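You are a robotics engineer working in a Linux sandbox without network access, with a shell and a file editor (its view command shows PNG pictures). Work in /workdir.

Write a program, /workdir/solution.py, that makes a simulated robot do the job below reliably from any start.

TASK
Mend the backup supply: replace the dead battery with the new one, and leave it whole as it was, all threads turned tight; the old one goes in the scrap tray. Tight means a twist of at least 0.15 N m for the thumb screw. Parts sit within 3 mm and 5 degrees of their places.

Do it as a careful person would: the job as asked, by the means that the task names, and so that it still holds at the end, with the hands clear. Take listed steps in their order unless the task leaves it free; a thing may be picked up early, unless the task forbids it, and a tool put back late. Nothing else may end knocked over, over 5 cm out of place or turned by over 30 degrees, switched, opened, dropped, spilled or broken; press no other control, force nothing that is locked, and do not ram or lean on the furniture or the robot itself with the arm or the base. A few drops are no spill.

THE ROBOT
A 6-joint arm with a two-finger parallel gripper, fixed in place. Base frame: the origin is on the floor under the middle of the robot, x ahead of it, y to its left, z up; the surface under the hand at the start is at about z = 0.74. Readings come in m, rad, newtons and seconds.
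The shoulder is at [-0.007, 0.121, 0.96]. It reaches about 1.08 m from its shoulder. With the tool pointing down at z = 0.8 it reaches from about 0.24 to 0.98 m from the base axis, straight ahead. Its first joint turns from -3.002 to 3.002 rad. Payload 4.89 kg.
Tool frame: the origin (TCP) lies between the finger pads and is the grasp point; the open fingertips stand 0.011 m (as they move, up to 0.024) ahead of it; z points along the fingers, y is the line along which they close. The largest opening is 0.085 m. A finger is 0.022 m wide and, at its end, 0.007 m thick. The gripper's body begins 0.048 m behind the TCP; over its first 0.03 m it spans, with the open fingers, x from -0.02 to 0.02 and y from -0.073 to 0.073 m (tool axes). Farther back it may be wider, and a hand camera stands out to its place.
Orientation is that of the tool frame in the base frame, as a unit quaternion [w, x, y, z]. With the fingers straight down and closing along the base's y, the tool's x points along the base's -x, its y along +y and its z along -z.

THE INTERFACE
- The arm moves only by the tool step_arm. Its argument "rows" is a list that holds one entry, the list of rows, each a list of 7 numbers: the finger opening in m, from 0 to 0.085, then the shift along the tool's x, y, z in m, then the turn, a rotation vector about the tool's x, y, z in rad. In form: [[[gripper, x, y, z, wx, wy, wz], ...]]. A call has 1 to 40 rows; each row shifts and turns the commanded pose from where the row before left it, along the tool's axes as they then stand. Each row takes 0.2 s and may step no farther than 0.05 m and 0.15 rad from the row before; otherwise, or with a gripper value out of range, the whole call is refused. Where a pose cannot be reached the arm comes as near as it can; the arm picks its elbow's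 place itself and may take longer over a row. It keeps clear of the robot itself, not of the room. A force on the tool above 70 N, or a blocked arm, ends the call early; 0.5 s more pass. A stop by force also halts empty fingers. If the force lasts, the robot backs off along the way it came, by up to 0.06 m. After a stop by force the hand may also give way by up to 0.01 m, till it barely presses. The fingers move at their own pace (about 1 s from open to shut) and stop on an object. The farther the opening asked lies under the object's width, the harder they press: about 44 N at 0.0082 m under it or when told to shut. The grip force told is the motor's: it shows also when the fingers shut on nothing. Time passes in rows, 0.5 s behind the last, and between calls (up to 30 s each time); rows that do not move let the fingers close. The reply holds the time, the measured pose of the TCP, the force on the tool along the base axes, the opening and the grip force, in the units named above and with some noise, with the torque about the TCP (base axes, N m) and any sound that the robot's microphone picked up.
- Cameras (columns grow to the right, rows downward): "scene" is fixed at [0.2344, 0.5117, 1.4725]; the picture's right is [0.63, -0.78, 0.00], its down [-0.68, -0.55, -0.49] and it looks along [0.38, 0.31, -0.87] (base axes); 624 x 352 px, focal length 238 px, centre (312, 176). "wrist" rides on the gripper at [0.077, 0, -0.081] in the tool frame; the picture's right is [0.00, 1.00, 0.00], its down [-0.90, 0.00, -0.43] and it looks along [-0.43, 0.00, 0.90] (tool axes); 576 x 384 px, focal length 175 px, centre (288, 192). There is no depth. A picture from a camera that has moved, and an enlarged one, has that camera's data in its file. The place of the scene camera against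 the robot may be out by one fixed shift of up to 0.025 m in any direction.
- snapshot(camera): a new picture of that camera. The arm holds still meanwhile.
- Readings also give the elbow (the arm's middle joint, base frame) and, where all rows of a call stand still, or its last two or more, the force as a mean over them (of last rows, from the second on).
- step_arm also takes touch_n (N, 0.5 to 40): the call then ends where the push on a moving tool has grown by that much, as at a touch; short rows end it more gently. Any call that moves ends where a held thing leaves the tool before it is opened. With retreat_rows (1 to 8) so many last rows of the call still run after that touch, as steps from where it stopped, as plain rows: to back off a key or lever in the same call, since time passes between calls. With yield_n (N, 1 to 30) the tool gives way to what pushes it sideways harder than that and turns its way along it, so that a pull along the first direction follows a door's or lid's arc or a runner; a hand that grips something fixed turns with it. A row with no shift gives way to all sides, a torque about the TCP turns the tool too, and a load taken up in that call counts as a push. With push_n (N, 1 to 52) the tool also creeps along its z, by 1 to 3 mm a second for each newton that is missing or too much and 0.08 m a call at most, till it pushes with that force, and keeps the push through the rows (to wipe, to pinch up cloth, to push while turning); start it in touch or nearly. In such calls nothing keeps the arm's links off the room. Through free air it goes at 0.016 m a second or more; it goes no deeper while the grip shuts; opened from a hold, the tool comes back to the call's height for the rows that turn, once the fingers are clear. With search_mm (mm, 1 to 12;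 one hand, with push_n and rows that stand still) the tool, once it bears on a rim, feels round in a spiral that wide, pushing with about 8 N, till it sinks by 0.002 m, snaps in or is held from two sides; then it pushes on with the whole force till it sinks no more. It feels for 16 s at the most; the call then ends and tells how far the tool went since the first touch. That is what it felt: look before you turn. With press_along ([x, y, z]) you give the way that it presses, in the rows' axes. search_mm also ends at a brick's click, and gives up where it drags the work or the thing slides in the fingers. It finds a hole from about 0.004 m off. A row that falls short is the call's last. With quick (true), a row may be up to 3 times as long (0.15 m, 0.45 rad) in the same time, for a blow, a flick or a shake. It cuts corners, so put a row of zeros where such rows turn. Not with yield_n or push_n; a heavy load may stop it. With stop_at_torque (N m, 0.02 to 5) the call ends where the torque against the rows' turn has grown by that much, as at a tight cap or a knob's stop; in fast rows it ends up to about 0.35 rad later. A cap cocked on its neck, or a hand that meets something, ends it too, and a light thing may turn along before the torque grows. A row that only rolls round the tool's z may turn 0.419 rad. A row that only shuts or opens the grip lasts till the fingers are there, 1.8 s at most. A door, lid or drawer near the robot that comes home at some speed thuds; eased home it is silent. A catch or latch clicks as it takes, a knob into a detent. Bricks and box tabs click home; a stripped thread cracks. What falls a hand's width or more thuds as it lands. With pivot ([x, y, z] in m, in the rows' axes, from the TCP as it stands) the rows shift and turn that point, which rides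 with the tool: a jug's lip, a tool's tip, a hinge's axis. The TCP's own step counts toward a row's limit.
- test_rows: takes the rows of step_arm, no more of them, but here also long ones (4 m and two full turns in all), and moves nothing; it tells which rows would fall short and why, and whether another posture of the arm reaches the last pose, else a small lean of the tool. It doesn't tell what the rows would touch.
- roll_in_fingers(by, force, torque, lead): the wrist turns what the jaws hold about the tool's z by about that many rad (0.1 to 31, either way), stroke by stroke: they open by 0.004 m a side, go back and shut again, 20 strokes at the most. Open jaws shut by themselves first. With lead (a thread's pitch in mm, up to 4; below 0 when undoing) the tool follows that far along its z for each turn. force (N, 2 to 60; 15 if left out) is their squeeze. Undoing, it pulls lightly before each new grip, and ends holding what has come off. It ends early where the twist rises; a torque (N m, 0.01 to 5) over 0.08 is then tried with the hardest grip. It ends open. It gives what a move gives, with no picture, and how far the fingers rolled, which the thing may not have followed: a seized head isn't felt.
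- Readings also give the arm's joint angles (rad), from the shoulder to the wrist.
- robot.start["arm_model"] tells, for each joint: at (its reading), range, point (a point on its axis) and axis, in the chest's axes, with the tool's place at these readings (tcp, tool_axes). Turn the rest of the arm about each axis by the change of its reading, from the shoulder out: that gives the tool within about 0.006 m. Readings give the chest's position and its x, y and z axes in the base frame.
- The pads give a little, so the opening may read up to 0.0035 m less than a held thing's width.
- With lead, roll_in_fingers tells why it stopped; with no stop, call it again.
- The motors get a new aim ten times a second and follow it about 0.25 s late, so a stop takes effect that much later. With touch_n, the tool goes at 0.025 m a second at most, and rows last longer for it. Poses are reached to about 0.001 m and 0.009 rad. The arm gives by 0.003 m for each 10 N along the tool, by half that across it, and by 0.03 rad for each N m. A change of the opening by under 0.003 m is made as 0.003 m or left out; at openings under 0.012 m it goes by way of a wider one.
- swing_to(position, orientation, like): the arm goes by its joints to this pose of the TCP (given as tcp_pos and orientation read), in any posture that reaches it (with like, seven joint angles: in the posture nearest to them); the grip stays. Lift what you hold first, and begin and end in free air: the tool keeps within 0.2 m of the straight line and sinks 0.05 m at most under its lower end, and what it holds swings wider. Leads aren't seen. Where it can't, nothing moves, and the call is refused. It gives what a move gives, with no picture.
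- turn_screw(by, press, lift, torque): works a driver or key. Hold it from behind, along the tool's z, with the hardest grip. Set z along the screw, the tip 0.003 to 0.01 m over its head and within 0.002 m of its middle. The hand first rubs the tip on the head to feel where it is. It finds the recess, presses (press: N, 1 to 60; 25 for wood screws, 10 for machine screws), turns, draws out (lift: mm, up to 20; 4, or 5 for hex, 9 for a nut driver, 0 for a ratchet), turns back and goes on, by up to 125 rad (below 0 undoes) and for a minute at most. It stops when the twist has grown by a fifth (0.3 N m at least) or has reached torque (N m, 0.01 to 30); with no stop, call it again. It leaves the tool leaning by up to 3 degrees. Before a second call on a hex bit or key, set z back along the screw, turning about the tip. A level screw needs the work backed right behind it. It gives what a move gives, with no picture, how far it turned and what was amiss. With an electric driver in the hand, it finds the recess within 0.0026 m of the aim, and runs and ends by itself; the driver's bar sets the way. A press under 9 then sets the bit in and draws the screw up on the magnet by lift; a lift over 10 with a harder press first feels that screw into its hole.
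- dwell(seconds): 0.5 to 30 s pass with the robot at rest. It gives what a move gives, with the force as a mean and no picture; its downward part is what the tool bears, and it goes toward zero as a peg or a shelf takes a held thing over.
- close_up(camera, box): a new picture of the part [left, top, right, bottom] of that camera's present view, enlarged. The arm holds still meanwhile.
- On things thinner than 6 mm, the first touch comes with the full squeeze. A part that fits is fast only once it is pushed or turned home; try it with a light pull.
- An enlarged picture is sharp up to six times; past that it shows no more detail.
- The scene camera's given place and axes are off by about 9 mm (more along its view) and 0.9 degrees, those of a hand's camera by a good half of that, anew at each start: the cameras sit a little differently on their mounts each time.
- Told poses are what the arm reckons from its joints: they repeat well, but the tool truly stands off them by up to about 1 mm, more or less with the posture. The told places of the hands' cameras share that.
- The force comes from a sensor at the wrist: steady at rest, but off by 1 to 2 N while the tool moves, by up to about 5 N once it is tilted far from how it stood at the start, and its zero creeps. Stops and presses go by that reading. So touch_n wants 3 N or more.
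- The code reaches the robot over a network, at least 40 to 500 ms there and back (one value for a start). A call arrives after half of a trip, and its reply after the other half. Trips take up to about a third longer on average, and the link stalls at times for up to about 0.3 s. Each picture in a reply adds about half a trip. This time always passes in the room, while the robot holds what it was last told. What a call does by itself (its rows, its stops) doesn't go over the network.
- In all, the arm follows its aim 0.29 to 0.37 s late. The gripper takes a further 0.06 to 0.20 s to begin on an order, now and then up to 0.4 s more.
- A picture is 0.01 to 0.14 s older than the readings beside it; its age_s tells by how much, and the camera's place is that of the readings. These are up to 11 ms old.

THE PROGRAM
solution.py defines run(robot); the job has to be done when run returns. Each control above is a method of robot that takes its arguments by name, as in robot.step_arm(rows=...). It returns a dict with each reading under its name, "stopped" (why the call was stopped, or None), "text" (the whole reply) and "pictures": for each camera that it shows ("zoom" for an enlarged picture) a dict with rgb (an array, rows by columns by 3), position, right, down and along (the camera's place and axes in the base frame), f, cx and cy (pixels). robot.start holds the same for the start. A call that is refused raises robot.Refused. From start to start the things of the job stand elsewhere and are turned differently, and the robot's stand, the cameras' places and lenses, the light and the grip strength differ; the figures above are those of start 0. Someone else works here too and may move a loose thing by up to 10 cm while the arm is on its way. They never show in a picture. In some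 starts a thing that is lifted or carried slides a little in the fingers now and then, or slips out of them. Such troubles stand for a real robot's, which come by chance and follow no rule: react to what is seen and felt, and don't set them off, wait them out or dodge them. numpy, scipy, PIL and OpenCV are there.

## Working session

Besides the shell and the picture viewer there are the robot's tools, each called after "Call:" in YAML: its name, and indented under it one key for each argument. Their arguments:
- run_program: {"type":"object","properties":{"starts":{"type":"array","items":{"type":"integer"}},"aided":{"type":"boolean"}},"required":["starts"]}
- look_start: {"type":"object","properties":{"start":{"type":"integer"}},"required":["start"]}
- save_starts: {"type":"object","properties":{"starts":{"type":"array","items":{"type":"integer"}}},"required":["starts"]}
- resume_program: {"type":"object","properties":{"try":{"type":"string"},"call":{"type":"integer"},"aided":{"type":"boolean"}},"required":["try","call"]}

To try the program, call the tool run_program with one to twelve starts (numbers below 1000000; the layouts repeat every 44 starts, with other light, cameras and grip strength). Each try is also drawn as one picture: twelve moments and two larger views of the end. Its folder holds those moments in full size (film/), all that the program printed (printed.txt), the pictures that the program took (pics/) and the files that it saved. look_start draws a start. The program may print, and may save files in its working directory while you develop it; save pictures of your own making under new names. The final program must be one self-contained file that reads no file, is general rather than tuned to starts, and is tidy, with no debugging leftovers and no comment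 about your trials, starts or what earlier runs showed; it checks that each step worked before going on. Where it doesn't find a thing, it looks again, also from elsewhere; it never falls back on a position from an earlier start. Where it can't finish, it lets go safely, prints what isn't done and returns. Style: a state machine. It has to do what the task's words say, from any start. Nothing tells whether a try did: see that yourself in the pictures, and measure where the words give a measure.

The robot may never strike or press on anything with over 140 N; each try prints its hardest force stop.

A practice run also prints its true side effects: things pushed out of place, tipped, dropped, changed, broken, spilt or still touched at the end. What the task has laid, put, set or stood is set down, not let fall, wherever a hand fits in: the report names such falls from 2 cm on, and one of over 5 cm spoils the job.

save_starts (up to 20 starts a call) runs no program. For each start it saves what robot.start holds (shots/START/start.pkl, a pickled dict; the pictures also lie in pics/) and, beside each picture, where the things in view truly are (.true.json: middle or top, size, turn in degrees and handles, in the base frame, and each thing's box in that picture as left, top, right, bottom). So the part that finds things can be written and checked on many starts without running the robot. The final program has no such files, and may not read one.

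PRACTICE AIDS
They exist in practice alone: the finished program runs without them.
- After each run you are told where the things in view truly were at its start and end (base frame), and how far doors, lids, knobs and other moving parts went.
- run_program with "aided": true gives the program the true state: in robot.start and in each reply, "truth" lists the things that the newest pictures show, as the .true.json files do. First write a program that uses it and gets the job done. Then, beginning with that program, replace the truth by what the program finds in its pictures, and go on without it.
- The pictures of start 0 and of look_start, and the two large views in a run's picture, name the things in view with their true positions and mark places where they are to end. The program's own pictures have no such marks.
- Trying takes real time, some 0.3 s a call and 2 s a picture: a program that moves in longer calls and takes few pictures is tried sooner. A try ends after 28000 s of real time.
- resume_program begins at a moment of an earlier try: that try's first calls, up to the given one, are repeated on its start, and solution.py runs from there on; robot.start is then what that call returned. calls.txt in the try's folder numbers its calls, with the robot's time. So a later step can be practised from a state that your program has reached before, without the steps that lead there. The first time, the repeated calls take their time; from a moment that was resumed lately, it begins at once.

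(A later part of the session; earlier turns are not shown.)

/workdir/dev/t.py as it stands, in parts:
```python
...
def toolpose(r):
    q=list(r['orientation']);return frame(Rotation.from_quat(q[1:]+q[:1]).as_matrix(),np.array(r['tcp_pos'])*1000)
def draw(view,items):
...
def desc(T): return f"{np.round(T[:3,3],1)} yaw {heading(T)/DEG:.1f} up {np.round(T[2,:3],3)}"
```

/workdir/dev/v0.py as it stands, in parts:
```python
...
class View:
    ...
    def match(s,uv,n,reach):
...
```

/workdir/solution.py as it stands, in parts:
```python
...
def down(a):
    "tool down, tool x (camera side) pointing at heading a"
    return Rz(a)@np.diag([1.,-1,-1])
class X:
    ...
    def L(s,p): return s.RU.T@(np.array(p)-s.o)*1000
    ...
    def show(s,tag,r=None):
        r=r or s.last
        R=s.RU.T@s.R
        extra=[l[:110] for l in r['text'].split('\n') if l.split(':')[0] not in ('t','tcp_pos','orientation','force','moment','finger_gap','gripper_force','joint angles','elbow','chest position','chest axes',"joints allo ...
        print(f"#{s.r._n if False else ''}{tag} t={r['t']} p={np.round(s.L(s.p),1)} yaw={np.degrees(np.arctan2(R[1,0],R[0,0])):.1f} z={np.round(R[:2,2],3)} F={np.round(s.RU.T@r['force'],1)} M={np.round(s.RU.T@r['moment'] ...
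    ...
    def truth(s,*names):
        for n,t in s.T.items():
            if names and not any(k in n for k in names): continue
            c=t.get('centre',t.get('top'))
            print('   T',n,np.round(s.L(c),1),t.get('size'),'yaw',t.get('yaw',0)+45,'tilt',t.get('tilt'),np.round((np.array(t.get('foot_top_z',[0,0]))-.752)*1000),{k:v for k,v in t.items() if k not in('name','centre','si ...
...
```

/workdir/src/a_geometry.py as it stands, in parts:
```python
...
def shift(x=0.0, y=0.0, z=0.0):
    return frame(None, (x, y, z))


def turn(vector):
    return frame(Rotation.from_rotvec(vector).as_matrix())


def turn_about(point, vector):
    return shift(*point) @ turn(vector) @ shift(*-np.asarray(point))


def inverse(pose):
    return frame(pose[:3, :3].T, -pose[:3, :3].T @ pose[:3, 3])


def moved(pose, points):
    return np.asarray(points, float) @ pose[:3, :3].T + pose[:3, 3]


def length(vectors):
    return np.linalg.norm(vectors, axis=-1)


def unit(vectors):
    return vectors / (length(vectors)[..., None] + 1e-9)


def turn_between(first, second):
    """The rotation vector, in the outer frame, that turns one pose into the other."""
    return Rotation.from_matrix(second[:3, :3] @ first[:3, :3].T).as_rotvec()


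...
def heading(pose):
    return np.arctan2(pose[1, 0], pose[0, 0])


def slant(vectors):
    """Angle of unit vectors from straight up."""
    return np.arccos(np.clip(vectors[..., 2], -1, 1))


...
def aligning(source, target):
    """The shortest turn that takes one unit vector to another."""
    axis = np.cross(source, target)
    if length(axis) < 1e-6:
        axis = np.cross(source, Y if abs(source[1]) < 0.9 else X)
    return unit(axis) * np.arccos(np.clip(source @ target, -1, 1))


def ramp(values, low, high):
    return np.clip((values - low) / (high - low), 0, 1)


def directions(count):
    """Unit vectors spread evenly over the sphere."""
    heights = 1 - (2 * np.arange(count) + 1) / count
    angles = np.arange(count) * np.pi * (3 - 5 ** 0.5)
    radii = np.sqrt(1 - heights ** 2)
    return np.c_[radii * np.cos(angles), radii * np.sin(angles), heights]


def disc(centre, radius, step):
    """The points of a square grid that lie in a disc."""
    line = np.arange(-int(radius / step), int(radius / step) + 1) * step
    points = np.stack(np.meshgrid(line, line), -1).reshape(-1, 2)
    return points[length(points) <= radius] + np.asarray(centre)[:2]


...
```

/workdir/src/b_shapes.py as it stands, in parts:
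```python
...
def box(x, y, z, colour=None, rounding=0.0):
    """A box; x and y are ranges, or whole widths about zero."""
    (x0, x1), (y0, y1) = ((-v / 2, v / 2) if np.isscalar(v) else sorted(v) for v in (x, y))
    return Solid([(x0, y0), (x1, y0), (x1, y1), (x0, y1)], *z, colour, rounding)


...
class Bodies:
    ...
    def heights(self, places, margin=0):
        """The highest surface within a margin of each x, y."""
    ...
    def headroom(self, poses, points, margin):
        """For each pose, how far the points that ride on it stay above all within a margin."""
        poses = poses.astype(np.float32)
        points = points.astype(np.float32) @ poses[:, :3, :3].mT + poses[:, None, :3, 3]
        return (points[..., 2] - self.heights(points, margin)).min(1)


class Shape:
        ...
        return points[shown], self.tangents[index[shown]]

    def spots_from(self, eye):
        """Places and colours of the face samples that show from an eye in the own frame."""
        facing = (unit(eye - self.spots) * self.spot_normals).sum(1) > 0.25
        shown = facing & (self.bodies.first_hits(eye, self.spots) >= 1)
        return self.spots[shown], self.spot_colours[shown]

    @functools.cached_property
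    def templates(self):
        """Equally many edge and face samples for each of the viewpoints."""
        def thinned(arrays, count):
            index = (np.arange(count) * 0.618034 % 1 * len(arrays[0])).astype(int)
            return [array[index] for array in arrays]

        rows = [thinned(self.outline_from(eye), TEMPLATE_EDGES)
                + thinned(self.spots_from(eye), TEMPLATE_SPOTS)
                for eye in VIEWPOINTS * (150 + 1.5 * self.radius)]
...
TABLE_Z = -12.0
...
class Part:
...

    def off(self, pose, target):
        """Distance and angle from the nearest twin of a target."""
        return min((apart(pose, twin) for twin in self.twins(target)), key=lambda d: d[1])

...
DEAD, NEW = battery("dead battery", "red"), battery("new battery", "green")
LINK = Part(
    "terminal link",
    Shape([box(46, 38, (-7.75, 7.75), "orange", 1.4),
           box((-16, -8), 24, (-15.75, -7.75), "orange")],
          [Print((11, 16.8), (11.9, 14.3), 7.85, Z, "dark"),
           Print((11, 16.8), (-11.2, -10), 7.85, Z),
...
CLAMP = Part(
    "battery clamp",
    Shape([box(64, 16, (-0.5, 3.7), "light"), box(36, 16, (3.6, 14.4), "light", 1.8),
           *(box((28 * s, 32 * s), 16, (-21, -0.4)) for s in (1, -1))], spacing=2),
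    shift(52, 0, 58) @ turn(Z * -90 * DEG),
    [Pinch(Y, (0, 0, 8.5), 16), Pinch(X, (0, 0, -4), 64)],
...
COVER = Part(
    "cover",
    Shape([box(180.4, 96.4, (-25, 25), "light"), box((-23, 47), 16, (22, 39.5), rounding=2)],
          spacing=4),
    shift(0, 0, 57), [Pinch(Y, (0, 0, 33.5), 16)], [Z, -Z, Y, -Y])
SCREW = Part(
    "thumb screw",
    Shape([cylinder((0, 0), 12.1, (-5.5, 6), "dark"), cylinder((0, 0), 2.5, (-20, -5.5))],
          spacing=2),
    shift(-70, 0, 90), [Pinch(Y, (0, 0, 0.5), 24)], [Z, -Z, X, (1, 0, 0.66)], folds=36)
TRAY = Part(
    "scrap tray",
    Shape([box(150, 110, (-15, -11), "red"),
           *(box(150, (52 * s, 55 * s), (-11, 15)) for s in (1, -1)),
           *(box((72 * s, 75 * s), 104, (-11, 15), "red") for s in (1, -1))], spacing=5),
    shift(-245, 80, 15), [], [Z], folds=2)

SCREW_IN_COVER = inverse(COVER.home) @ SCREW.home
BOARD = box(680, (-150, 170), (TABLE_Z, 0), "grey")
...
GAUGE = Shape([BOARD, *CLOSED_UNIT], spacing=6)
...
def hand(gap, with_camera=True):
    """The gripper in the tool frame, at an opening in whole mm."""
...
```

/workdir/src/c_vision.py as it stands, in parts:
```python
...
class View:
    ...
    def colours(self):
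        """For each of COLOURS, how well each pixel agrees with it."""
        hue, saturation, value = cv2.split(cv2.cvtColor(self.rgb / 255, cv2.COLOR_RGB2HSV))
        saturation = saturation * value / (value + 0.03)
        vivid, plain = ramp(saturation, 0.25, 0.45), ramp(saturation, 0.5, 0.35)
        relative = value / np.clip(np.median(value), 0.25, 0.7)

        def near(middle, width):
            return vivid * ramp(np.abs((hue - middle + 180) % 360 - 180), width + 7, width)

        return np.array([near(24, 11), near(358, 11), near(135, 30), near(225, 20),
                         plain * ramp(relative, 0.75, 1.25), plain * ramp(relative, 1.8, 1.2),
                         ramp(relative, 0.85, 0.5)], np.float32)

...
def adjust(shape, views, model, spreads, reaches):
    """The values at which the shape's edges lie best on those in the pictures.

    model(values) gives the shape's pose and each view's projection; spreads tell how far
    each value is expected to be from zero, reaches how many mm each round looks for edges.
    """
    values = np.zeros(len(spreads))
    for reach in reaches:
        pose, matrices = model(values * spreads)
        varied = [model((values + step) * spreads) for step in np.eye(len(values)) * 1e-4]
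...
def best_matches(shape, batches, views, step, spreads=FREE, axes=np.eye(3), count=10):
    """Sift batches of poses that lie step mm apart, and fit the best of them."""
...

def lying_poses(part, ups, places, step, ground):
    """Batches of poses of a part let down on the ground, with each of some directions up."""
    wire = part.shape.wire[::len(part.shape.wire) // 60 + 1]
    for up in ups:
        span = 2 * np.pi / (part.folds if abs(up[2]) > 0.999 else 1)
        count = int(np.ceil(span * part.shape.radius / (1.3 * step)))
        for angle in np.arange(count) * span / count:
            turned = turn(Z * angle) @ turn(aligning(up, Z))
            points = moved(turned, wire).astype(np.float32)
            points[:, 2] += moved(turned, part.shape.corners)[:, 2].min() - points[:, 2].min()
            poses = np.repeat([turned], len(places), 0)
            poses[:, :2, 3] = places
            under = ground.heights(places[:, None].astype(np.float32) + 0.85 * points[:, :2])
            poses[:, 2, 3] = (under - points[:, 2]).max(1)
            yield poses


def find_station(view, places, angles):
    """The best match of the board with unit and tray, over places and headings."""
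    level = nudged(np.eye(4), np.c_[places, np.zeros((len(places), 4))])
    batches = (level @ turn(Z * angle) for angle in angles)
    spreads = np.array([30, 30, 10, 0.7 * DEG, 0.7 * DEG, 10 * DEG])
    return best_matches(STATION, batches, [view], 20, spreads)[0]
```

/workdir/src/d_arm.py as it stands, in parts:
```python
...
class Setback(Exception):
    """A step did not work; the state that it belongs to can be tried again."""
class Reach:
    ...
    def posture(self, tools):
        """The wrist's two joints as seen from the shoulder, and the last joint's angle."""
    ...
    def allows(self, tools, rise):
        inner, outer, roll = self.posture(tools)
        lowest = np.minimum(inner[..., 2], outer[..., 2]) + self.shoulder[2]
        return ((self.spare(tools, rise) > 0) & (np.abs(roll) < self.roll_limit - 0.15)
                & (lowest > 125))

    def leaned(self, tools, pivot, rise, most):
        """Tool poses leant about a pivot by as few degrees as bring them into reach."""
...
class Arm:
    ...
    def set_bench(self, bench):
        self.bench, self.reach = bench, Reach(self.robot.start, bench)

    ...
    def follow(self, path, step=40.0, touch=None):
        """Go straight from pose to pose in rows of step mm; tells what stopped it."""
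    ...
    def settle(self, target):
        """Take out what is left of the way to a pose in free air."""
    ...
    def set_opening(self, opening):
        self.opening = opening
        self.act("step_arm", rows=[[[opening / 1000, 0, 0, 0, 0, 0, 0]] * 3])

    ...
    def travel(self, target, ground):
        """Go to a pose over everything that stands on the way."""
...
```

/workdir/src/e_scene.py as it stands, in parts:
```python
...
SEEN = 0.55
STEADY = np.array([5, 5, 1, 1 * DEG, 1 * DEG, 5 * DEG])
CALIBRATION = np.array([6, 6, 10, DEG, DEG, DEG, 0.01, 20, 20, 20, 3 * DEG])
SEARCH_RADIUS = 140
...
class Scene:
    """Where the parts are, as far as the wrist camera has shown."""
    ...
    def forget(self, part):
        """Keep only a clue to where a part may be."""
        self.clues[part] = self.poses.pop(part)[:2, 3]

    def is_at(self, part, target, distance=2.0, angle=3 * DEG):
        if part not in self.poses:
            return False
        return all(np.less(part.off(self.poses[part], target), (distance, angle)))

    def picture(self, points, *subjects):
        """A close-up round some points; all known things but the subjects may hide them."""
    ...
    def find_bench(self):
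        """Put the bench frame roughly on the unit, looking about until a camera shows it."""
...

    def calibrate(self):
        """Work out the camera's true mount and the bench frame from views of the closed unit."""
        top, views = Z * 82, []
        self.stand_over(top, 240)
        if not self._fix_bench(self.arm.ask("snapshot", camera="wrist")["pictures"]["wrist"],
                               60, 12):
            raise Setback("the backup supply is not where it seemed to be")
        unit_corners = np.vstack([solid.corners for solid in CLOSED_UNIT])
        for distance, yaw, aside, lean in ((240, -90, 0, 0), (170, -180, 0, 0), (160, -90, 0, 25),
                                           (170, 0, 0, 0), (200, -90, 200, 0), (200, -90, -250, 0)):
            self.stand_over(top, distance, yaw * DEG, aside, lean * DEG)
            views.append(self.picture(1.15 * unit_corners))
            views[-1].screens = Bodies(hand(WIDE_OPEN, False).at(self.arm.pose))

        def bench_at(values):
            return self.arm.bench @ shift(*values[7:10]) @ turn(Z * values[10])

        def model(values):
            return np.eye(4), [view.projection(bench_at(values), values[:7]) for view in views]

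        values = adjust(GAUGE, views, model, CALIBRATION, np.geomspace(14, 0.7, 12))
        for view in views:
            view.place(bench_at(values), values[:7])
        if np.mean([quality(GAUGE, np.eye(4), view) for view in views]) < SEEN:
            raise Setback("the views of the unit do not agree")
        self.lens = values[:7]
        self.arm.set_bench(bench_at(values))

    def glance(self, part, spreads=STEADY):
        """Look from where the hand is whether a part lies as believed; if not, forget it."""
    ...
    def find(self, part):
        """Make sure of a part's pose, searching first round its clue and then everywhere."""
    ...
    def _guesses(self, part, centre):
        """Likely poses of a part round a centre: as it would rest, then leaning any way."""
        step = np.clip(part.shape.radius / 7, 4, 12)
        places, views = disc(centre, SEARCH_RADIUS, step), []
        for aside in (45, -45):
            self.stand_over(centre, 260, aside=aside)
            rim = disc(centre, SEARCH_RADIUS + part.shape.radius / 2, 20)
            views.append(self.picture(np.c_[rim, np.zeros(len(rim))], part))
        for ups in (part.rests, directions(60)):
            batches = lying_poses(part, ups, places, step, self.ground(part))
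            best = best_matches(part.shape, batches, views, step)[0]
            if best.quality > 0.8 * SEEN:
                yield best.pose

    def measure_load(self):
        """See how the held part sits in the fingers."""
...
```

View /workdir/pics/m.png

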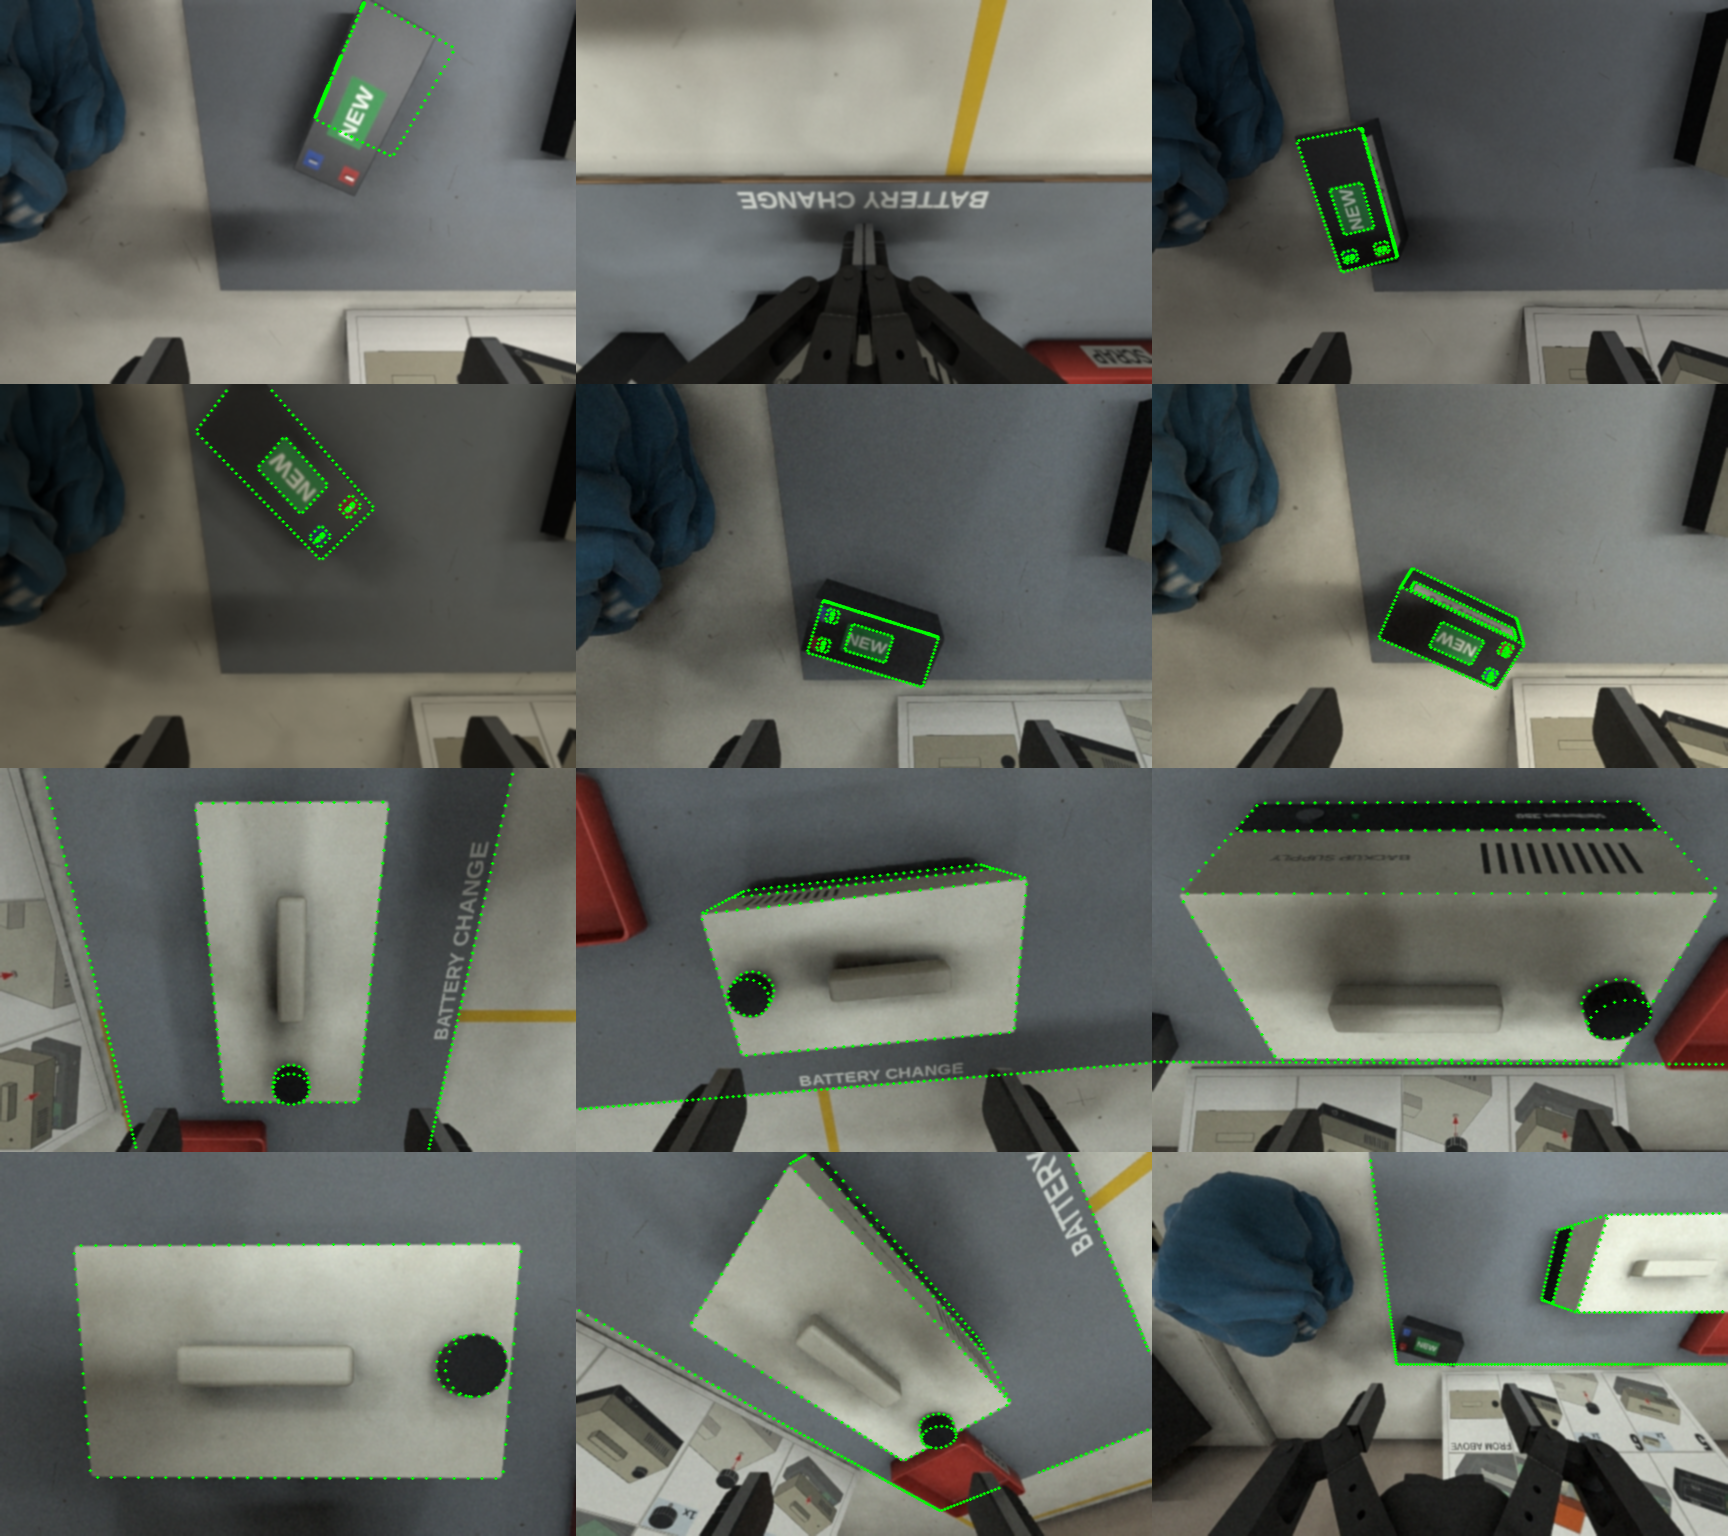

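```bash
cd /workdir && python - <<'E'
s=open('src/c_vision.py').read()
s=s.replace("relative = value / np.clip(np.median(value), 0.25, 0.7)","relative = value / np.clip(np.median(value), 0.25, 0.42)")
s=s.replace("plain * ramp(relative, 0.75, 1.25), plain * ramp(relative, 1.8, 1.2),","plain * ramp(relative, 0.7, 1.1), plain * ramp(relative, 2.2, 1.6),")
s=s.replace("ramp(relative, 0.85, 0.5)]","ramp(relative, 1.2, 0.6)]")
open('src/c_vision.py','w').write(s)
s=open('src/e_scene.py').read()
s=s.replace('''        for ups in (part.rests, directions(60)):
            batches = lying_poses(part, ups, places, step, self.ground(part))
            best = best_matches(part.shape, batches, views, step)[0]
            if best.quality > 0.8 * SEEN:
                yield best.pose
''','''        ground = self.ground(part)
        for ups, spreads in ((part.rests[:1], STEADY), (part.rests[1:], STEADY),
                             (directions(40), LEANING)):
            matches = [best_matches(part.shape, lying_poses(part, up, places, step, ground),
                                    views, step, spreads, count=3)[0] for up in ups]
            best = max(matches, key=lambda match: match.quality, default=None)
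            if best and best.quality > 0.8 * SEEN:
                yield best.pose
''')
s=s.replace("CALIBRATION =","LEANING = np.array([10, 10, 5, 6 * DEG, 6 * DEG, 10 * DEG])\nCALIBRATION =")
s=s.replace("views.append(self.picture(1.15 * unit_corners))","views.append(self.picture(GAUGE.corners if distance >= 200 else 1.15 * unit_corners))")
open('src/e_scene.py','w').write(s)
s=open('src/c_vision.py').read()
a=s.index('def lying_poses'); b=s.index('def find_station')
s=s[:a]+'''def lying_poses(part, up, places, step, ground):
    """Batches of poses of a part let down on the ground with one of its directions up."""
    wire = part.shape.wire[::len(part.shape.wire) // 60 + 1]
    span = 2 * np.pi / (part.folds if abs(up[2]) > 0.999 else 1)
    count = int(np.ceil(span * part.shape.radius / (1.3 * step)))
    for angle in np.arange(count) * span / count:
        turned = turn(Z * angle) @ turn(aligning(up, Z))
        points = moved(turned, wire).astype(np.float32)
        points[:, 2] += part.foot(turned) - points[:, 2].min()
        poses = np.repeat([turned], len(places), 0)
        poses[:, :2, 3] = places
        under = ground.heights(places[:, None].astype(np.float32) + 0.85 * points[:, :2])
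        poses[:, 2, 3] = (under - points[:, 2]).max(1)
        yield poses


'''+s[b:]
open('src/c_vision.py','w').write(s)
s=open('src/b_shapes.py').read()
s=s.replace('''    def off(self''','''    def foot(self, pose):
        """The height of the part's lowest point."""
        return moved(pose, self.shape.corners)[:, 2].min()

    def resting(self, up, yaw):
        """The pose at rest on the bench frame's origin with one of its directions up."""
        turned = turn(Z * yaw) @ turn(aligning(up, Z))
        return shift(z=-self.foot(turned)) @ turned

    def off(self''')
open('src/b_shapes.py','w').write(s)
E
cat > src/f_handling.py <<'E'
# ---------------------------------------------------------------- planning

STEEPEST = 63 * DEG
RISE, MOST_LEAN = 90, 24
APPROACH = 32

Plan = namedtuple("Plan", "grip goal")


class Planner:
    """Chooses grips, and places to put things down."""

    def __init__(self, arm, scene):
        self.arm, self.scene = arm, scene

    def stance(self, pose, grips):
        """The tool's pose for each grip of a part, leant where it would be out of reach."""
        return self.arm.reach.leaned(pose @ grips, pose[:3, 3], RISE, MOST_LEAN)

    def costs(self, grips, pose, ground):
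        """How awkward each grip is with the part at a pose; infinite where it can't be had."""
        own = np.array([grip.pose for grip in grips])
        tools = self.stance(pose, own)
        slants = slant(-tools[:, :3, 2])
        leans = length((tools - pose @ own)[:, :3, 2])
        overhangs = ramp(np.abs(tools[:, 0] @ [100, 0, -70, 1]), 340, 440)
        costs = slants + 2 * leans + 0.2 * overhangs
        costs += 0.03 * np.abs(self.arm.reach.posture(tools)[2] + 0.5)
        possible = (slants < STEEPEST) & self.arm.reach.allows(tools, RISE)
        gaps = np.array([(round(grip.pinch.width), grip.opening) for grip in grips])
        for shut, opening in np.unique(gaps[possible], axis=0):
            alike = possible & (gaps == (shut, opening)).all(1)
            points = np.vstack([hand(shut).wire, hand(opening).wire,
                                hand(opening).corners - Z * APPROACH])
            possible[alike] = ground.headroom(tools[alike], points, 1) > 1.2
        return np.where(possible, costs, np.inf)

    def plan(self, part, goals, failed):
        """A grip that takes a part to one of the goals, or else to a place on the way there."""
        pose, ground = self.scene.poses[part], self.scene.ground(part)
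        grips = part.grips
        first = self.costs(grips, pose, ground) + [grip.cost for grip in grips]
        for bad in failed:
            first += [0.6 * (grip.pinch is bad.pinch and grip.pose[:3, 0] @ bad.pose[:3, 0] > 0.9)
                      for grip in grips]
        usable = np.flatnonzero(first < np.inf)
        if not len(usable):
            raise Setback(f"the fingers cannot get at the {part.name}")

        def ending(goal, some):
            fitting = [goal is not part.home or part.fits_by(grip) for grip in some]
            return np.where(fitting, self.costs(some, goal, ground), np.inf)

        totals = first[usable] + [ending(goal, [grips[i] for i in usable]) for goal in goals]
        totals += np.linspace(0, 0.1, len(goals))[:, None]
        if totals.min() == np.inf:
            last = np.min([ending(goal, grips) for goal in goals[::len(goals) // 8 + 1]], 0)
            goals = self.stopovers(part)
            between = np.array([self.costs(grips, goal, ground) for goal in goals])
            between += [grip.cost / 2 for grip in grips]
            onward = (between + last).min(1)
            onward = np.minimum(onward, 2 + (between + (between + onward[:, None]).min(0)).min(1))
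            totals = (first + between)[:, usable] + onward[:, None]
        if totals.min() == np.inf:
            raise Setback(f"no grip turns the {part.name} the right way up")
        goal, grip = np.unravel_index(totals.argmin(), totals.shape)
        return Plan(grips[usable[grip]], goals[goal])

    def free_place(self, part, footprint, wish, margin):
        """The place nearest to a wish where a footprint lies on bare board with room round it."""
        places = disc(wish, 600, 10)
        points = places[:, None] + footprint
        ground = self.scene.ground(part)
        on_board = (ground.heights(points) == 0).all(1)
        free = places[on_board & (ground.heights(points, margin) == 0).all(1)]
        if not len(free):
            raise Setback(f"there is no room to put the {part.name} down")
        return shift(*free[length(free - np.asarray(wish)[:2]).argmin()])

    def parking(self, part, wish):
        """An upright pose on the board, turned as in the unit."""
        pose = part.resting(part.rests[0], heading(part.home))
        corners = moved(pose, part.shape.corners)[:, :2]
        lines = np.linspace(corners.min(0) - 8, corners.max(0) + 8, 9)
        footprint = np.stack(np.meshgrid(*lines.T), -1).reshape(-1, 2)
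        return [self.free_place(part, footprint, wish, 14) @ pose]

    def stopovers(self, part):
        """Poses in the open in which a part can be left while the grip is changed."""
        place = self.free_place(part, disc((0, 0), 40, 20), self.scene.poses[part][:3, 3], 50)
        return [place @ part.resting(up, yaw * DEG)
                for up in part.rests for yaw in range(0, 360, 45)]

    def in_tray(self, part):
        """Upright poses on the tray's floor, the ones in the middle first."""
        offsets = sorted(itertools.product((0, -17, 17), (0, -24, 24)), key=length)
        poses = [shift(*offset, TRAY_FLOOR) @ part.resting(Z, (yaw + half) * DEG)
                 for offset in offsets for yaw in (0, -20, 20, -35, 35) for half in (0, 180)]
        return [self.scene.poses[TRAY] @ pose for pose in poses
                if np.all(np.abs(moved(pose, part.shape.corners)[:, :2]) < TRAY_INSIDE - 6)]


# ---------------------------------------------------------------- handling

# How far above home a part first meets the unit, the push that takes it home, and if it snaps.
Fit = namedtuple("Fit", "entry push snaps")
FITS = {NEW: Fit(31, 12, False), LINK: Fit(8, 32, True), CLAMP: Fit(7, 32, True),
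        COVER: Fit(4, 10, False), SCREW: Fit(12, 4, False)}
NUDGES = [(0, 0), (0, 0), (1.3, 0), (-1.3, 0), (0, 1.3), (0, -1.3)]
GIVE = 0.3


class Handler:
    """Takes parts up and puts them down."""

    def __init__(self, arm, scene):
        self.arm, self.scene, self.planner = arm, scene, Planner(arm, scene)
        self.failed = {}
        self.grip = None

    def bring(self, part, goals, arrived):
        """Move a part until a look at it shows that it has arrived."""
        for _ in range(6):
            self.scene.find(part)
            if arrived():
                return
            plan = self.planner.plan(part, goals(), self.failed.get(part, []))
            if self.straddle(part, plan.grip):
                self.lift(part)
                if plan.goal is part.home:
                    self.fit()
                else:
                    self.set_down(plan.goal)
                self.let_go()
                self.scene.glance(part, LEANING)
        if part not in self.scene.poses or not arrived():
            raise Setback(f"the {part.name} does not come to lie as it should")

    def straddle(self, part, grip):
        """Bring the open fingers round a part, unless a last look shows it elsewhere."""
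        arm, scene = self.arm, self.scene
        believed = scene.poses[part]
        self.grip, arm.opening = grip, grip.opening
        arm.travel(self.planner.stance(believed, grip.pose) @ shift(z=-APPROACH), scene.ground())
        if not (scene.glance(part) and scene.is_at(part, believed, 5, 5 * DEG)):
            return False
        if believed is part.home:
            scene.poses[part] = believed
        tool = self.planner.stance(scene.poses[part], grip.pose)
        arm.settle(tool @ shift(z=-APPROACH))
        if arm.follow([tool], 3, touch=5) or arm.settle(tool):
            self.miss(part, "the fingers met something")
        return True

    def miss(self, part, reason):
        self.failed.setdefault(part, []).append(self.grip)
        self.scene.forget(part)
        raise Setback(f"{reason} at the {part.name}")

    def holding(self):
        return (abs(self.arm.gap - self.grip.pinch.width) < 3.5
                and self.arm.reading["gripper_force"] > 8)

    def lift(self, part):
        """Shut the fingers on a part and draw it straight up."""
        arm, pinch = self.arm, self.grip.pinch
        arm.set_opening(max(pinch.width - 14, 0))
        if not self.holding():
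            self.miss(part, "the grip is wrong")
        in_hand = inverse(arm.pose) @ self.scene.poses.pop(part)
        axis, point = in_hand[:3, :3] @ pinch.axis, moved(in_hand, pinch.point)
        squared = shift(y=-point[1]) @ turn_about(point, aligning(axis, Y * np.sign(axis[1])))
        arm.load, arm.in_hand = part, squared @ in_hand
        if arm.follow([shift(z=14) @ arm.pose], 2, touch=10 if part is COVER else 30):
            raise Setback(f"the {part.name} did not come along")
        self.failed.pop(part, None)

    def tool_for(self, goal):
        """The tool's pose that has the held part at a goal, its lowest point no lower."""
        arm = self.arm
        tool = self.planner.stance(goal, inverse(arm.in_hand))
        return shift(z=arm.load.foot(goal) - arm.load.foot(tool @ arm.in_hand)) @ tool

    def check_load(self):
        if not (self.holding() and self.scene.measure_load()):
            raise Setback(f"the {self.arm.load.name} is not in the fingers as it was")

    def carry_over(self, goal):
        """Take the held part to just above a goal, and see there how it sits in the fingers."""
        arm, ground = self.arm, self.scene.ground()
        height = CLEARANCE - ground.headroom(goal[None], arm.load.shape.wire, 8)[0]
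        self.check_load()
        arm.travel(shift(z=height) @ self.tool_for(goal), ground)
        self.check_load()
        arm.travel(shift(z=height) @ self.tool_for(goal), ground)

    def lower(self, tool, entry, push):
        """Go down onto a tool pose, slowly from the entry on; tells how many mm are missing."""
        arm = self.arm
        above = shift(z=entry + 4) @ tool
        if not (arm.follow([above], 4, touch=5) or arm.settle(above)):
            arm.follow([shift(z=-entry - 7 - GIVE * push) @ arm.pose], 1 + entry / 30, touch=push)
        if not self.holding():
            raise Setback(f"the {arm.load.name} has left the fingers")
        return arm.pose[2, 3] - tool[2, 3]

    def set_down(self, goal):
        self.carry_over(goal)
        missing = self.lower(self.tool_for(goal), 0, 7)
        if missing > 8:
            self.scene.obstacles.append((box(40, 40, (0, missing)), shift(*goal[:2, 3])))
            raise Setback(f"something is in the way under the {self.arm.load.name}")

    def fit(self):
        """Put the held part home, trying again close by where it bears on a rim."""
        arm, part = self.arm, self.arm.load
        fit = FITS[part]
        self.carry_over(part.home)
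        for attempt, nudge in enumerate(NUDGES):
            if attempt:
                arm.follow([shift(z=8) @ arm.pose], 3)
                self.check_load()
            tool = self.tool_for(shift(*nudge) @ part.home)
            arm.settle(shift(z=arm.pose[2, 3] - tool[2, 3]) @ tool)
            missing = self.lower(tool, fit.entry, fit.push)
            if missing < (LOOSE_SCREW + 1.5 if part is SCREW else 2):
                return

    def let_go(self):
        """Open the fingers and draw them back."""
        arm = self.arm
        if arm.load:
            self.scene.poses[arm.load] = arm.pose @ arm.in_hand
        arm.set_opening(self.grip.opening)
        arm.load = self.grip = None
        arm.follow([arm.pose @ shift(z=-APPROACH)], 12)

    def recover(self):
        """Get the hand empty and clear, wherever it is."""
        arm, part = self.arm, self.arm.load
        if part:
            arm.act("dwell", seconds=1)
            if self.holding():
                drop = part.foot(arm.pose @ arm.in_hand) - TABLE_Z
                arm.follow([shift(z=-drop) @ arm.pose], 2, touch=6)
        if self.grip:
            self.let_go()
        if part:
            self.scene.forget(part)


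E
cat > src/g_job.py <<'E'
# ---------------------------------------------------------------- the job

PARKING = {COVER: (-220, -80), CLAMP: (70, -105), LINK: (-40, -105)}
THREAD_LEAD = 0.8
LOOSENING_TORQUE, TIGHTENING_TORQUE = 0.5, 0.3
TRIES_PER_STATE = 6


class State(enum.Enum):
    """The states in their usual order; each value says what is still to do there."""
    SURVEY = "find the supply, the tray and the new battery"
    LOOSEN_SCREW = "undo the thumb screw"
    REMOVE_COVER = "take the cover off"
    REMOVE_CLAMP = "take the clamp off"
    REMOVE_LINK = "take the terminal link off"
    SCRAP_BATTERY = "put the dead battery in the scrap tray"
    FIT_BATTERY = "put the new battery in"
    FIT_LINK = "push the terminal link home"
    FIT_CLAMP = "push the clamp home"
    FIT_COVER = "put the cover on"
    TIGHTEN_SCREW = "tighten the thumb screw"
    DONE = "nothing"


class Job:
    """The state machine. Each state's method does and checks its step, and names the next."""

    def __init__(self, robot):
        self.arm = Arm(robot)
        self.scene = Scene(self.arm)
        self.handler = Handler(self.arm, self.scene)
        self.planner = self.handler.planner

    def run(self, state=State.SURVEY):
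        tries = dict.fromkeys(State, 0)
        while state is not State.DONE and tries[state] < TRIES_PER_STATE:
            tries[state] += 1
            try:
                state = getattr(self, state.name.lower())()
            except Setback as setback:
                print(f"Setback while trying to {state.value}: {setback}.")
                self.handler.recover()
        self.arm.follow([shift(z=max(200 - self.arm.pose[2, 3], 0)) @ self.arm.pose])
        states = list(State)
        left = [later.value for later in states[states.index(state):-1]]
        print(f"Not done: {'; '.join(left)}." if left else "The supply is mended.")

    def survey(self):
        self.scene.find_bench()
        self.scene.calibrate()
        self.scene.clues.update({TRAY: TRAY.home[:2, 3], NEW: TRAY.home[:2, 3] * (-1, 1)})
        self.scene.find(TRAY)
        self.scene.find(NEW)
        return State.LOOSEN_SCREW

    def loosen_screw(self):
        if "come off" not in self.roll_screw(-1, LOOSENING_TORQUE):
            raise Setback("the thumb screw has not come off its thread")
        self.arm.follow([shift(z=-12) @ self.arm.pose], 1, touch=3)
        self.handler.let_go()
        return State.REMOVE_COVER

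    def remove_cover(self):
        self.scene.poses.pop(SCREW, None)
        self.park(COVER)
        return State.REMOVE_CLAMP

    def remove_clamp(self):
        self.park(CLAMP)
        return State.REMOVE_LINK

    def remove_link(self):
        self.park(LINK)
        return State.SCRAP_BATTERY

    def scrap_battery(self):
        self.handler.bring(DEAD, lambda: self.planner.in_tray(DEAD), self.is_scrapped)
        return State.FIT_BATTERY

    def fit_battery(self):
        self.fit(NEW)
        return State.FIT_LINK

    def fit_link(self):
        self.fit(LINK)
        return State.FIT_CLAMP

    def fit_clamp(self):
        self.fit(CLAMP)
        return State.FIT_COVER

    def fit_cover(self):
        self.scene.poses.pop(SCREW, None)
        self.fit(COVER)
        self.scene.poses[SCREW] = shift(z=LOOSE_SCREW) @ SCREW.home
        return State.TIGHTEN_SCREW

    def tighten_screw(self):
        if "torque asked for" not in self.roll_screw(1, TIGHTENING_TORQUE):
            raise Setback("the thumb screw has not come tight")
        self.handler.let_go()
        self.scene.glance(SCREW, LEANING)
        return State.DONE

    def park(self, part):
        def is_parked():
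            pose = self.scene.poses[part]
            return (pose[2, :3] @ part.rests[0] > np.cos(8 * DEG) and part.foot(pose) < 5
                    and self.scene.ground(part).headroom(pose[None], part.shape.wire, 12)[0] > -5)

        self.handler.bring(part, lambda: self.planner.parking(part, PARKING[part]), is_parked)

    def fit(self, part):
        self.handler.bring(part, lambda: [part.home], lambda: self.scene.is_at(part, part.home))
        self.scene.poses[part] = part.home

    def is_scrapped(self):
        pose = inverse(self.scene.poses[TRAY]) @ self.scene.poses[DEAD]
        inside = np.all(np.abs(moved(pose, DEAD.shape.corners)[:, :2]) < TRAY_INSIDE + 3)
        return inside and pose[2, 3] < TRAY_FLOOR + 31

    def roll_screw(self, way, torque):
        """Roll the screw in the fingers until something ends that; tells what did."""
        arm = self.arm
        self.handler.grip = grip = SCREW.grips[0]
        tool = self.scene.poses[SCREW] @ turn(Z * -90 * DEG) @ grip.pose
        arm.opening = grip.opening
        arm.travel(tool @ shift(z=-APPROACH), self.scene.ground())
        self.scene.glance(SCREW, LEANING)
        if arm.follow([tool], 3, touch=5):
            raise Setback("the fingers met something at the thumb screw")
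        for _ in range(8):
            arm.settle(shift(z=arm.pose[2, 3] - tool[2, 3]) @ tool)
            stopped = arm.act("roll_in_fingers", by=31 * way, lead=THREAD_LEAD * way, torque=torque)
            if stopped:
                return stopped
        return ""


def run(robot):
    Job(robot).run()
E
python - <<'E'
s=open('/workdir/src/b_shapes.py').read()
s=s.replace('''    @functools.cached_property
    def grips(self):''','''    def fits_by(self, grip):
        """Whether a grip is good for pushing the part home."""
        return grip.pinch is self.pinches[0] and slant(-grip.pose[:3, 2]) < 31 * DEG

    @functools.cached_property
    def grips(self):''')
s=s.replace("SCREW_IN_COVER =","TRAY_FLOOR, TRAY_INSIDE = -11, np.array([72, 52])\nLOOSE_SCREW = 4.5\nSCREW_IN_COVER =")
open('/workdir/src/b_shapes.py','w').write(s)
E
cat > dev/debug.py <<'E'


# ======== development only
import pickle, time, traceback
np.set_printoptions(precision=2, suppress=True, linewidth=200)
_D = {}
def _say(*a):
    print(*a, file=_D['txt'], flush=True)
def _desc(T):
    return f"{np.round(T[:3,3],1)} yaw {heading(T)/DEG:.1f} up {np.round(T[2,:3]*100,1)}"
class _Log:
    def __init__(s, robot):
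        s.robot = robot; s.start = robot.start; s.Refused = robot.Refused; s.n = 0
        s.f = open('log.pkl', 'wb'); s.put('start', {}, robot.start); s.truth = {}
    def put(s, n, k, r):
        r = dict(r); r['pictures'] = {c: dict(p, rgb=cv2.imencode('.png', np.asarray(p['rgb'], np.uint8))[1]) for c, p in r.get('pictures', {}).items()}
        j = _D.get('job')
        if j: r['state'] = dict(bench=j.arm.bench, lens=j.scene.lens, poses={p.name: T for p, T in j.scene.poses.items()}, load=j.arm.load and j.arm.load.name, in_hand=j.arm.in_hand, opening=j.arm.opening)
        pickle.dump((n, k, r), s.f); s.f.flush()
    def __getattr__(s, n):
        def call(**k):
            r = getattr(s.robot, n)(**k); s.n += 1; s.put(n, k, r)
            if r.get('pictures'): s.truth = {t['name']: t for t in r.get('truth') or []}
            if 'tcp_pos' in r:
                a = _D['job'].arm; old = a.reading; a.reading = r; T = a.pose; a.reading = old
                extra = [l[:120] for l in r['text'].split('\n') if l.split(':')[0] not in ('t', 'tcp_pos', 'orientation', 'force', 'moment', 'finger_gap', 'gripper_force', 'joint angles', 'elbow', 'chest position', 'chest axes', "joints allow a turn about the tool's z of", 'mean force')]
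                _say(f"  {s.n} {n[:4]}{len(k['rows'][0]) if 'rows' in k else ''}{'T%g' % k['touch_n'] if 'touch_n' in k else ''} t={r['t']} {_desc(T)} F={np.round(a.bench[:3,:3].T@r['force'],1)} gap={r['finger_gap']*1000:.1f}/{r['gripper_force']}", *extra)
            return r
        return call
def _true(part):
    t = next((t for n, t in _D['log'].truth.items() if part.name in n and 'centre' in t), None)
    if not t: return ''
    B = _D['job'].arm.bench
    return f" TRUE {np.round(moved(inverse(B), np.array(t['centre'])*1000),1)} yaw {t['yaw']-heading(B)/DEG:.1f} tilt {t.get('tilt')}"
def _hook(cls, name, after):
    f = getattr(cls, name)
    def g(*a, **k):
        t0 = time.process_time(); r = f(*a, **k); after(r, time.process_time() - t0, *a); return r
    setattr(cls, name, g)
_mn = match_near
def match_near(shape, pose, views, *a, **k):
    t0 = time.process_time(); m = _mn(shape, pose, views, *a, **k)
    part = next(p for p in (DEAD, NEW, LINK, CLAMP, COVER, SCREW, TRAY) if p.shape is shape)
    _say(f"SEE {_D['log'].n} {part.name} x{len(views)} q={m.quality:.2f} {_desc(m.pose)} d={np.round(m.pose[:3,3]-pose[:3,3],1)} a={np.round(turn_between(pose,m.pose)/DEG,1)} {time.process_time()-t0:.1f}s" + _true(part))
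    pickle.dump((_D['log'].n, part.name, len(views), pose, m.pose, m.quality, a), _D['see']); _D['see'].flush()
    return m
_hook(Planner, 'plan', lambda r, t, s, part, *a: _say(f"PLAN {part.name} grip {_desc(r.grip.pose)} open {r.grip.opening} goal {_desc(r.goal)} {t:.1f}s"))
_hook(Scene, 'calibrate', lambda r, t, s: _say(f"CAL lens {s.lens[:3]} {s.lens[3:6]/DEG} {s.lens[6]:.4f} bench {_desc(s.arm.bench)} {heading(s.arm.bench)/DEG:.2f}"))
for _s in State:
    if hasattr(Job, _s.name.lower()):
        def _wrap(f, name):
            def g(self):
                _say(f"STATE {name} after call {_D['log'].n}")
                if name == OPT.get('stop'): return State.DONE
                try: return f(self)
                except Setback as e:
                    _say('SETBACK', e); raise
            return g
        setattr(Job, _s.name.lower(), _wrap(getattr(Job, _s.name.lower()), _s.name))
def _begin(robot):
    _D['txt'] = open('debug.txt', 'w'); _D['see'] = open('see.pkl', 'wb')
    log = _D['log'] = _Log(robot)
    if 'resume' in OPT:
        import base64
        start, st, n = pickle.loads(base64.b64decode(OPT['resume']))
        start['pictures']['wrist']['rgb'] = np.zeros((384, 576, 3))
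        log.start = start; log.n = n
    job = _D['job'] = Job(log)
    if 'resume' in OPT:
        parts = {p.name: p for p in (DEAD, NEW, LINK, CLAMP, COVER, SCREW, TRAY)}
        job.arm.set_bench(st['bench']); job.scene.lens = st['lens']; job.arm.opening = st['opening']
        job.scene.poses = {parts[k]: parts[k].home if np.allclose(T, parts[k].home) else T for k, T in st['poses'].items()}
        job.arm.act('dwell', seconds=0.5)
    return job
def run(robot):
    job = _begin(robot)
    if 'state' in OPT: job.state = State[OPT['state']]
    job.run()
E
sed -i 's/    def run(self, state=State.SURVEY):/    def run(self):\n        state = self.state/; s/        self.planner = self.handler.planner/        self.planner = self.handler.planner\n        self.state = State.SURVEY/' src/g_job.py
cat > build.py <<'E'
"""build.py [final] [stop=STATE] [from=TRY:STATE] [extra=file]"""
import sys,glob,pickle,base64,re
src=''.join(open(f).read() for f in sorted(glob.glob('/workdir/src/*.py')))
opt=dict(a.split('=') for a in sys.argv[1:] if '=' in a)
if 'final' not in sys.argv:
    if 'from' in opt:
        t,state=opt.pop('from').split(':')
        n=int(re.search(rf'STATE {state} after call (\d+)',open(f'/workdir/runs/{t}/debug.txt').read())[1])
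        f=open(f'/workdir/runs/{t}/log.pkl','rb'); L=[pickle.load(f) for _ in range(n+2)]
        start=L[0][2]; start['pictures']={'wrist':dict(start['pictures']['wrist'],rgb=None)}
        opt['resume']=base64.b64encode(pickle.dumps((start,L[n+1][2]['state'],n))).decode(); opt['state']=state
        print('resume',t,'call',n)
    extra=open(opt.pop('extra')).read() if 'extra' in opt else ''
    src+=f'\nOPT = {opt!r}\n'+open('/workdir/dev/debug.py').read()+extra
open('/workdir/solution.py','w').write(src)
compile(src,'solution.py','exec'); print(src.count('\n'),'lines')
E
python build.py && python - <<'E'
exec(open('/workdir/dev/t.py').read())
class R: pass
for i in (0,15,16,8,1):
    r=R(); r.start=pickle.load(open(f'shots/{i}/start.pkl','rb')); r.Refused=ValueError
    j=Job(r)
    th={t['name']:t for c in ('scene','wrist') for t in json.load(open(f'shots/{i}/pics/000_{c}.true.json'))['things']}
    c=np.array(th['supply cover']['centre'])*1000; B=shift(c[0],c[1],752)@turn(Z*-45*DEG); j.arm.set_bench(B)
    print(i,j.arm.reach.posture(j.arm.pose)[2],r.start['joint angles'][-1],j.arm.reach.span,j.arm.reach.hand)
    b=th['new battery']; j.scene.poses[NEW]=inverse(B)@shift(*(np.array(b['centre'])*1000-[0,0,3.2]))@turn(Z*b['yaw']*DEG); j.scene.poses[TRAY]=TRAY.home
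    del j.scene.poses[SCREW]
    for part,g in [(p,'park') for p in (COVER,CLAMP,LINK)]+[(DEAD,'tray')]+[(p,'home') for p in (NEW,LINK,CLAMP,COVER)]:
        t0=time.time()
        goals=j.planner.parking(part,PARKING[part]) if g=='park' else j.planner.in_tray(part) if g=='tray' else [part.home]
        p=j.planner.plan(part,goals,[])
        if i==0 or part in(NEW,DEAD): print('  ',part.name,len(part.grips),'from',desc(j.planner.stance(j.scene.poses[part],p.grip.pose)),'to',desc(j.planner.stance(p.goal,p.grip.pose)),p.grip.opening,round(p.grip.cost,2),f'{time.time()-t0:.1f}s')
        j.scene.poses[part]=p.goal
E
```

```text
1560 lines
0 0.505020136239725 0.504 817.0174394127745 242.05825000000013
   cover 140 from [  0.    0.  108.8] yaw 0.0 up [ 0.  0. -1.] to [-220.   -80.    76.8] yaw 0.0 up [ 0.  0. -1.] 34 0.0 0.3s
   battery clamp 2576 from [52.   0.  84.8] yaw -90.0 up [ 0.  0. -1.] to [  70.  -105.    47.8] yaw -90.0 up [ 0.  0. -1.] 34 0.0 0.4s
   terminal link 3212 from [-26.9   0.   82.3] yaw 0.0 up [ 0.17  0.   -0.98] to [ -38.4 -105.    31. ] yaw 0.0 up [-0.08  0.   -1.  ] 56 0.0 0.5s
   dead battery 2208 from [25.   0.  61.6] yaw 0.0 up [ 0.  0. -1.] to [-247.8   81.    60.6] yaw -20.0 up [ 0.  0. -1.] 61 0.0 0.9s
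   new battery 2208 from [230.3  18.3  56.4] yaw -114.0 up [ 0.  0. -1.] to [25.   0.  61.6] yaw 0.0 up [ 0.  0. -1.] 61 0.0 0.5s
   terminal link 3212 from [ -38.4 -105.    31. ] yaw 0.0 up [-0.08  0.   -1.  ] to [-26.9   0.   82.3] yaw 0.0 up [ 0.17  0.   -0.98] 56 0.0 0.1s
   battery clamp 2576 from [  70.  -105.    47.8] yaw -90.0 up [ 0.  0. -1.] to [52.   0.  84.8] yaw -90.0 up [ 0.  0. -1.] 34 0.0 0.1s
   cover 140 from [-220.   -80.    76.8] yaw 0.0 up [ 0.  0. -1.] to [  0.    0.  108.8] yaw 0.0 up [ 0.  0. -1.] 34 0.0 0.0s
15 0.4514597808256856 0.45 816.9673235180746 242.16160000000013
   dead battery 2208 from [25.   0.  61.6] yaw 0.0 up [ 0.  0. -1.] to [-248.    56.    60.6] yaw 0.0 up [ 0.  0. -1.] 61 0.0 0.3s
   new battery 2208 from [312.6 133.1  54.9] yaw -173.9 up [-0.12  0.25 -0.96] to [25.   0.  61.6] yaw 180.0 up [ 0.  0. -1.] 61 0.0 0.1s
16 0.11034720194738323 0.11 816.9626197186346 242.0844899999999
   dead battery 2208 from [25.   0.  61.6] yaw 0.0 up [ 0.  0. -1.] to [-228.7   50.    60.2] yaw 0.4 up [-0.07 -0.19 -0.98] 61 0.0 0.3s
   new battery 2208 from [271.1  13.1  56.4] yaw -124.0 up [ 0.  0. -1.] to [25.   0.  61.6] yaw 0.0 up [ 0.  0. -1.] 61 0.0 0.1s
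8 -0.2988548036389403 -0.298 817.0956115523363 241.96933
   dead battery 2208 from [25.   0.  61.6] yaw 0.0 up [ 0.  0. -1.] to [-247.8   81.    60.6] yaw -20.0 up [ 0.  0. -1.] 61 0.0 0.3s
   new battery 2208 from [237.9 106.4  55.8] yaw -154.3 up [-0.1   0.1  -0.99] to [25.   0.  61.6] yaw 180.0 up [ 0.  0. -1.] 61 0.0 0.1s
1 0.314266002005759 0.314 817.0005014553069 242.03195
   dead battery 2208 from [25.   0.  61.6] yaw 180.0 up [ 0.  0. -1.] to [-223.6   53.1   60.3] yaw 0.1 up [-0.04 -0.1  -0.99] 61 0.0 0.2s
   new battery 2208 from [225.   63.8  56.4] yaw -92.0 up [ 0.  0. -1.] to [25.   0.  61.6] yaw 0.0 up [ 0.  0. -1.] 61 0.0 0.0s
```

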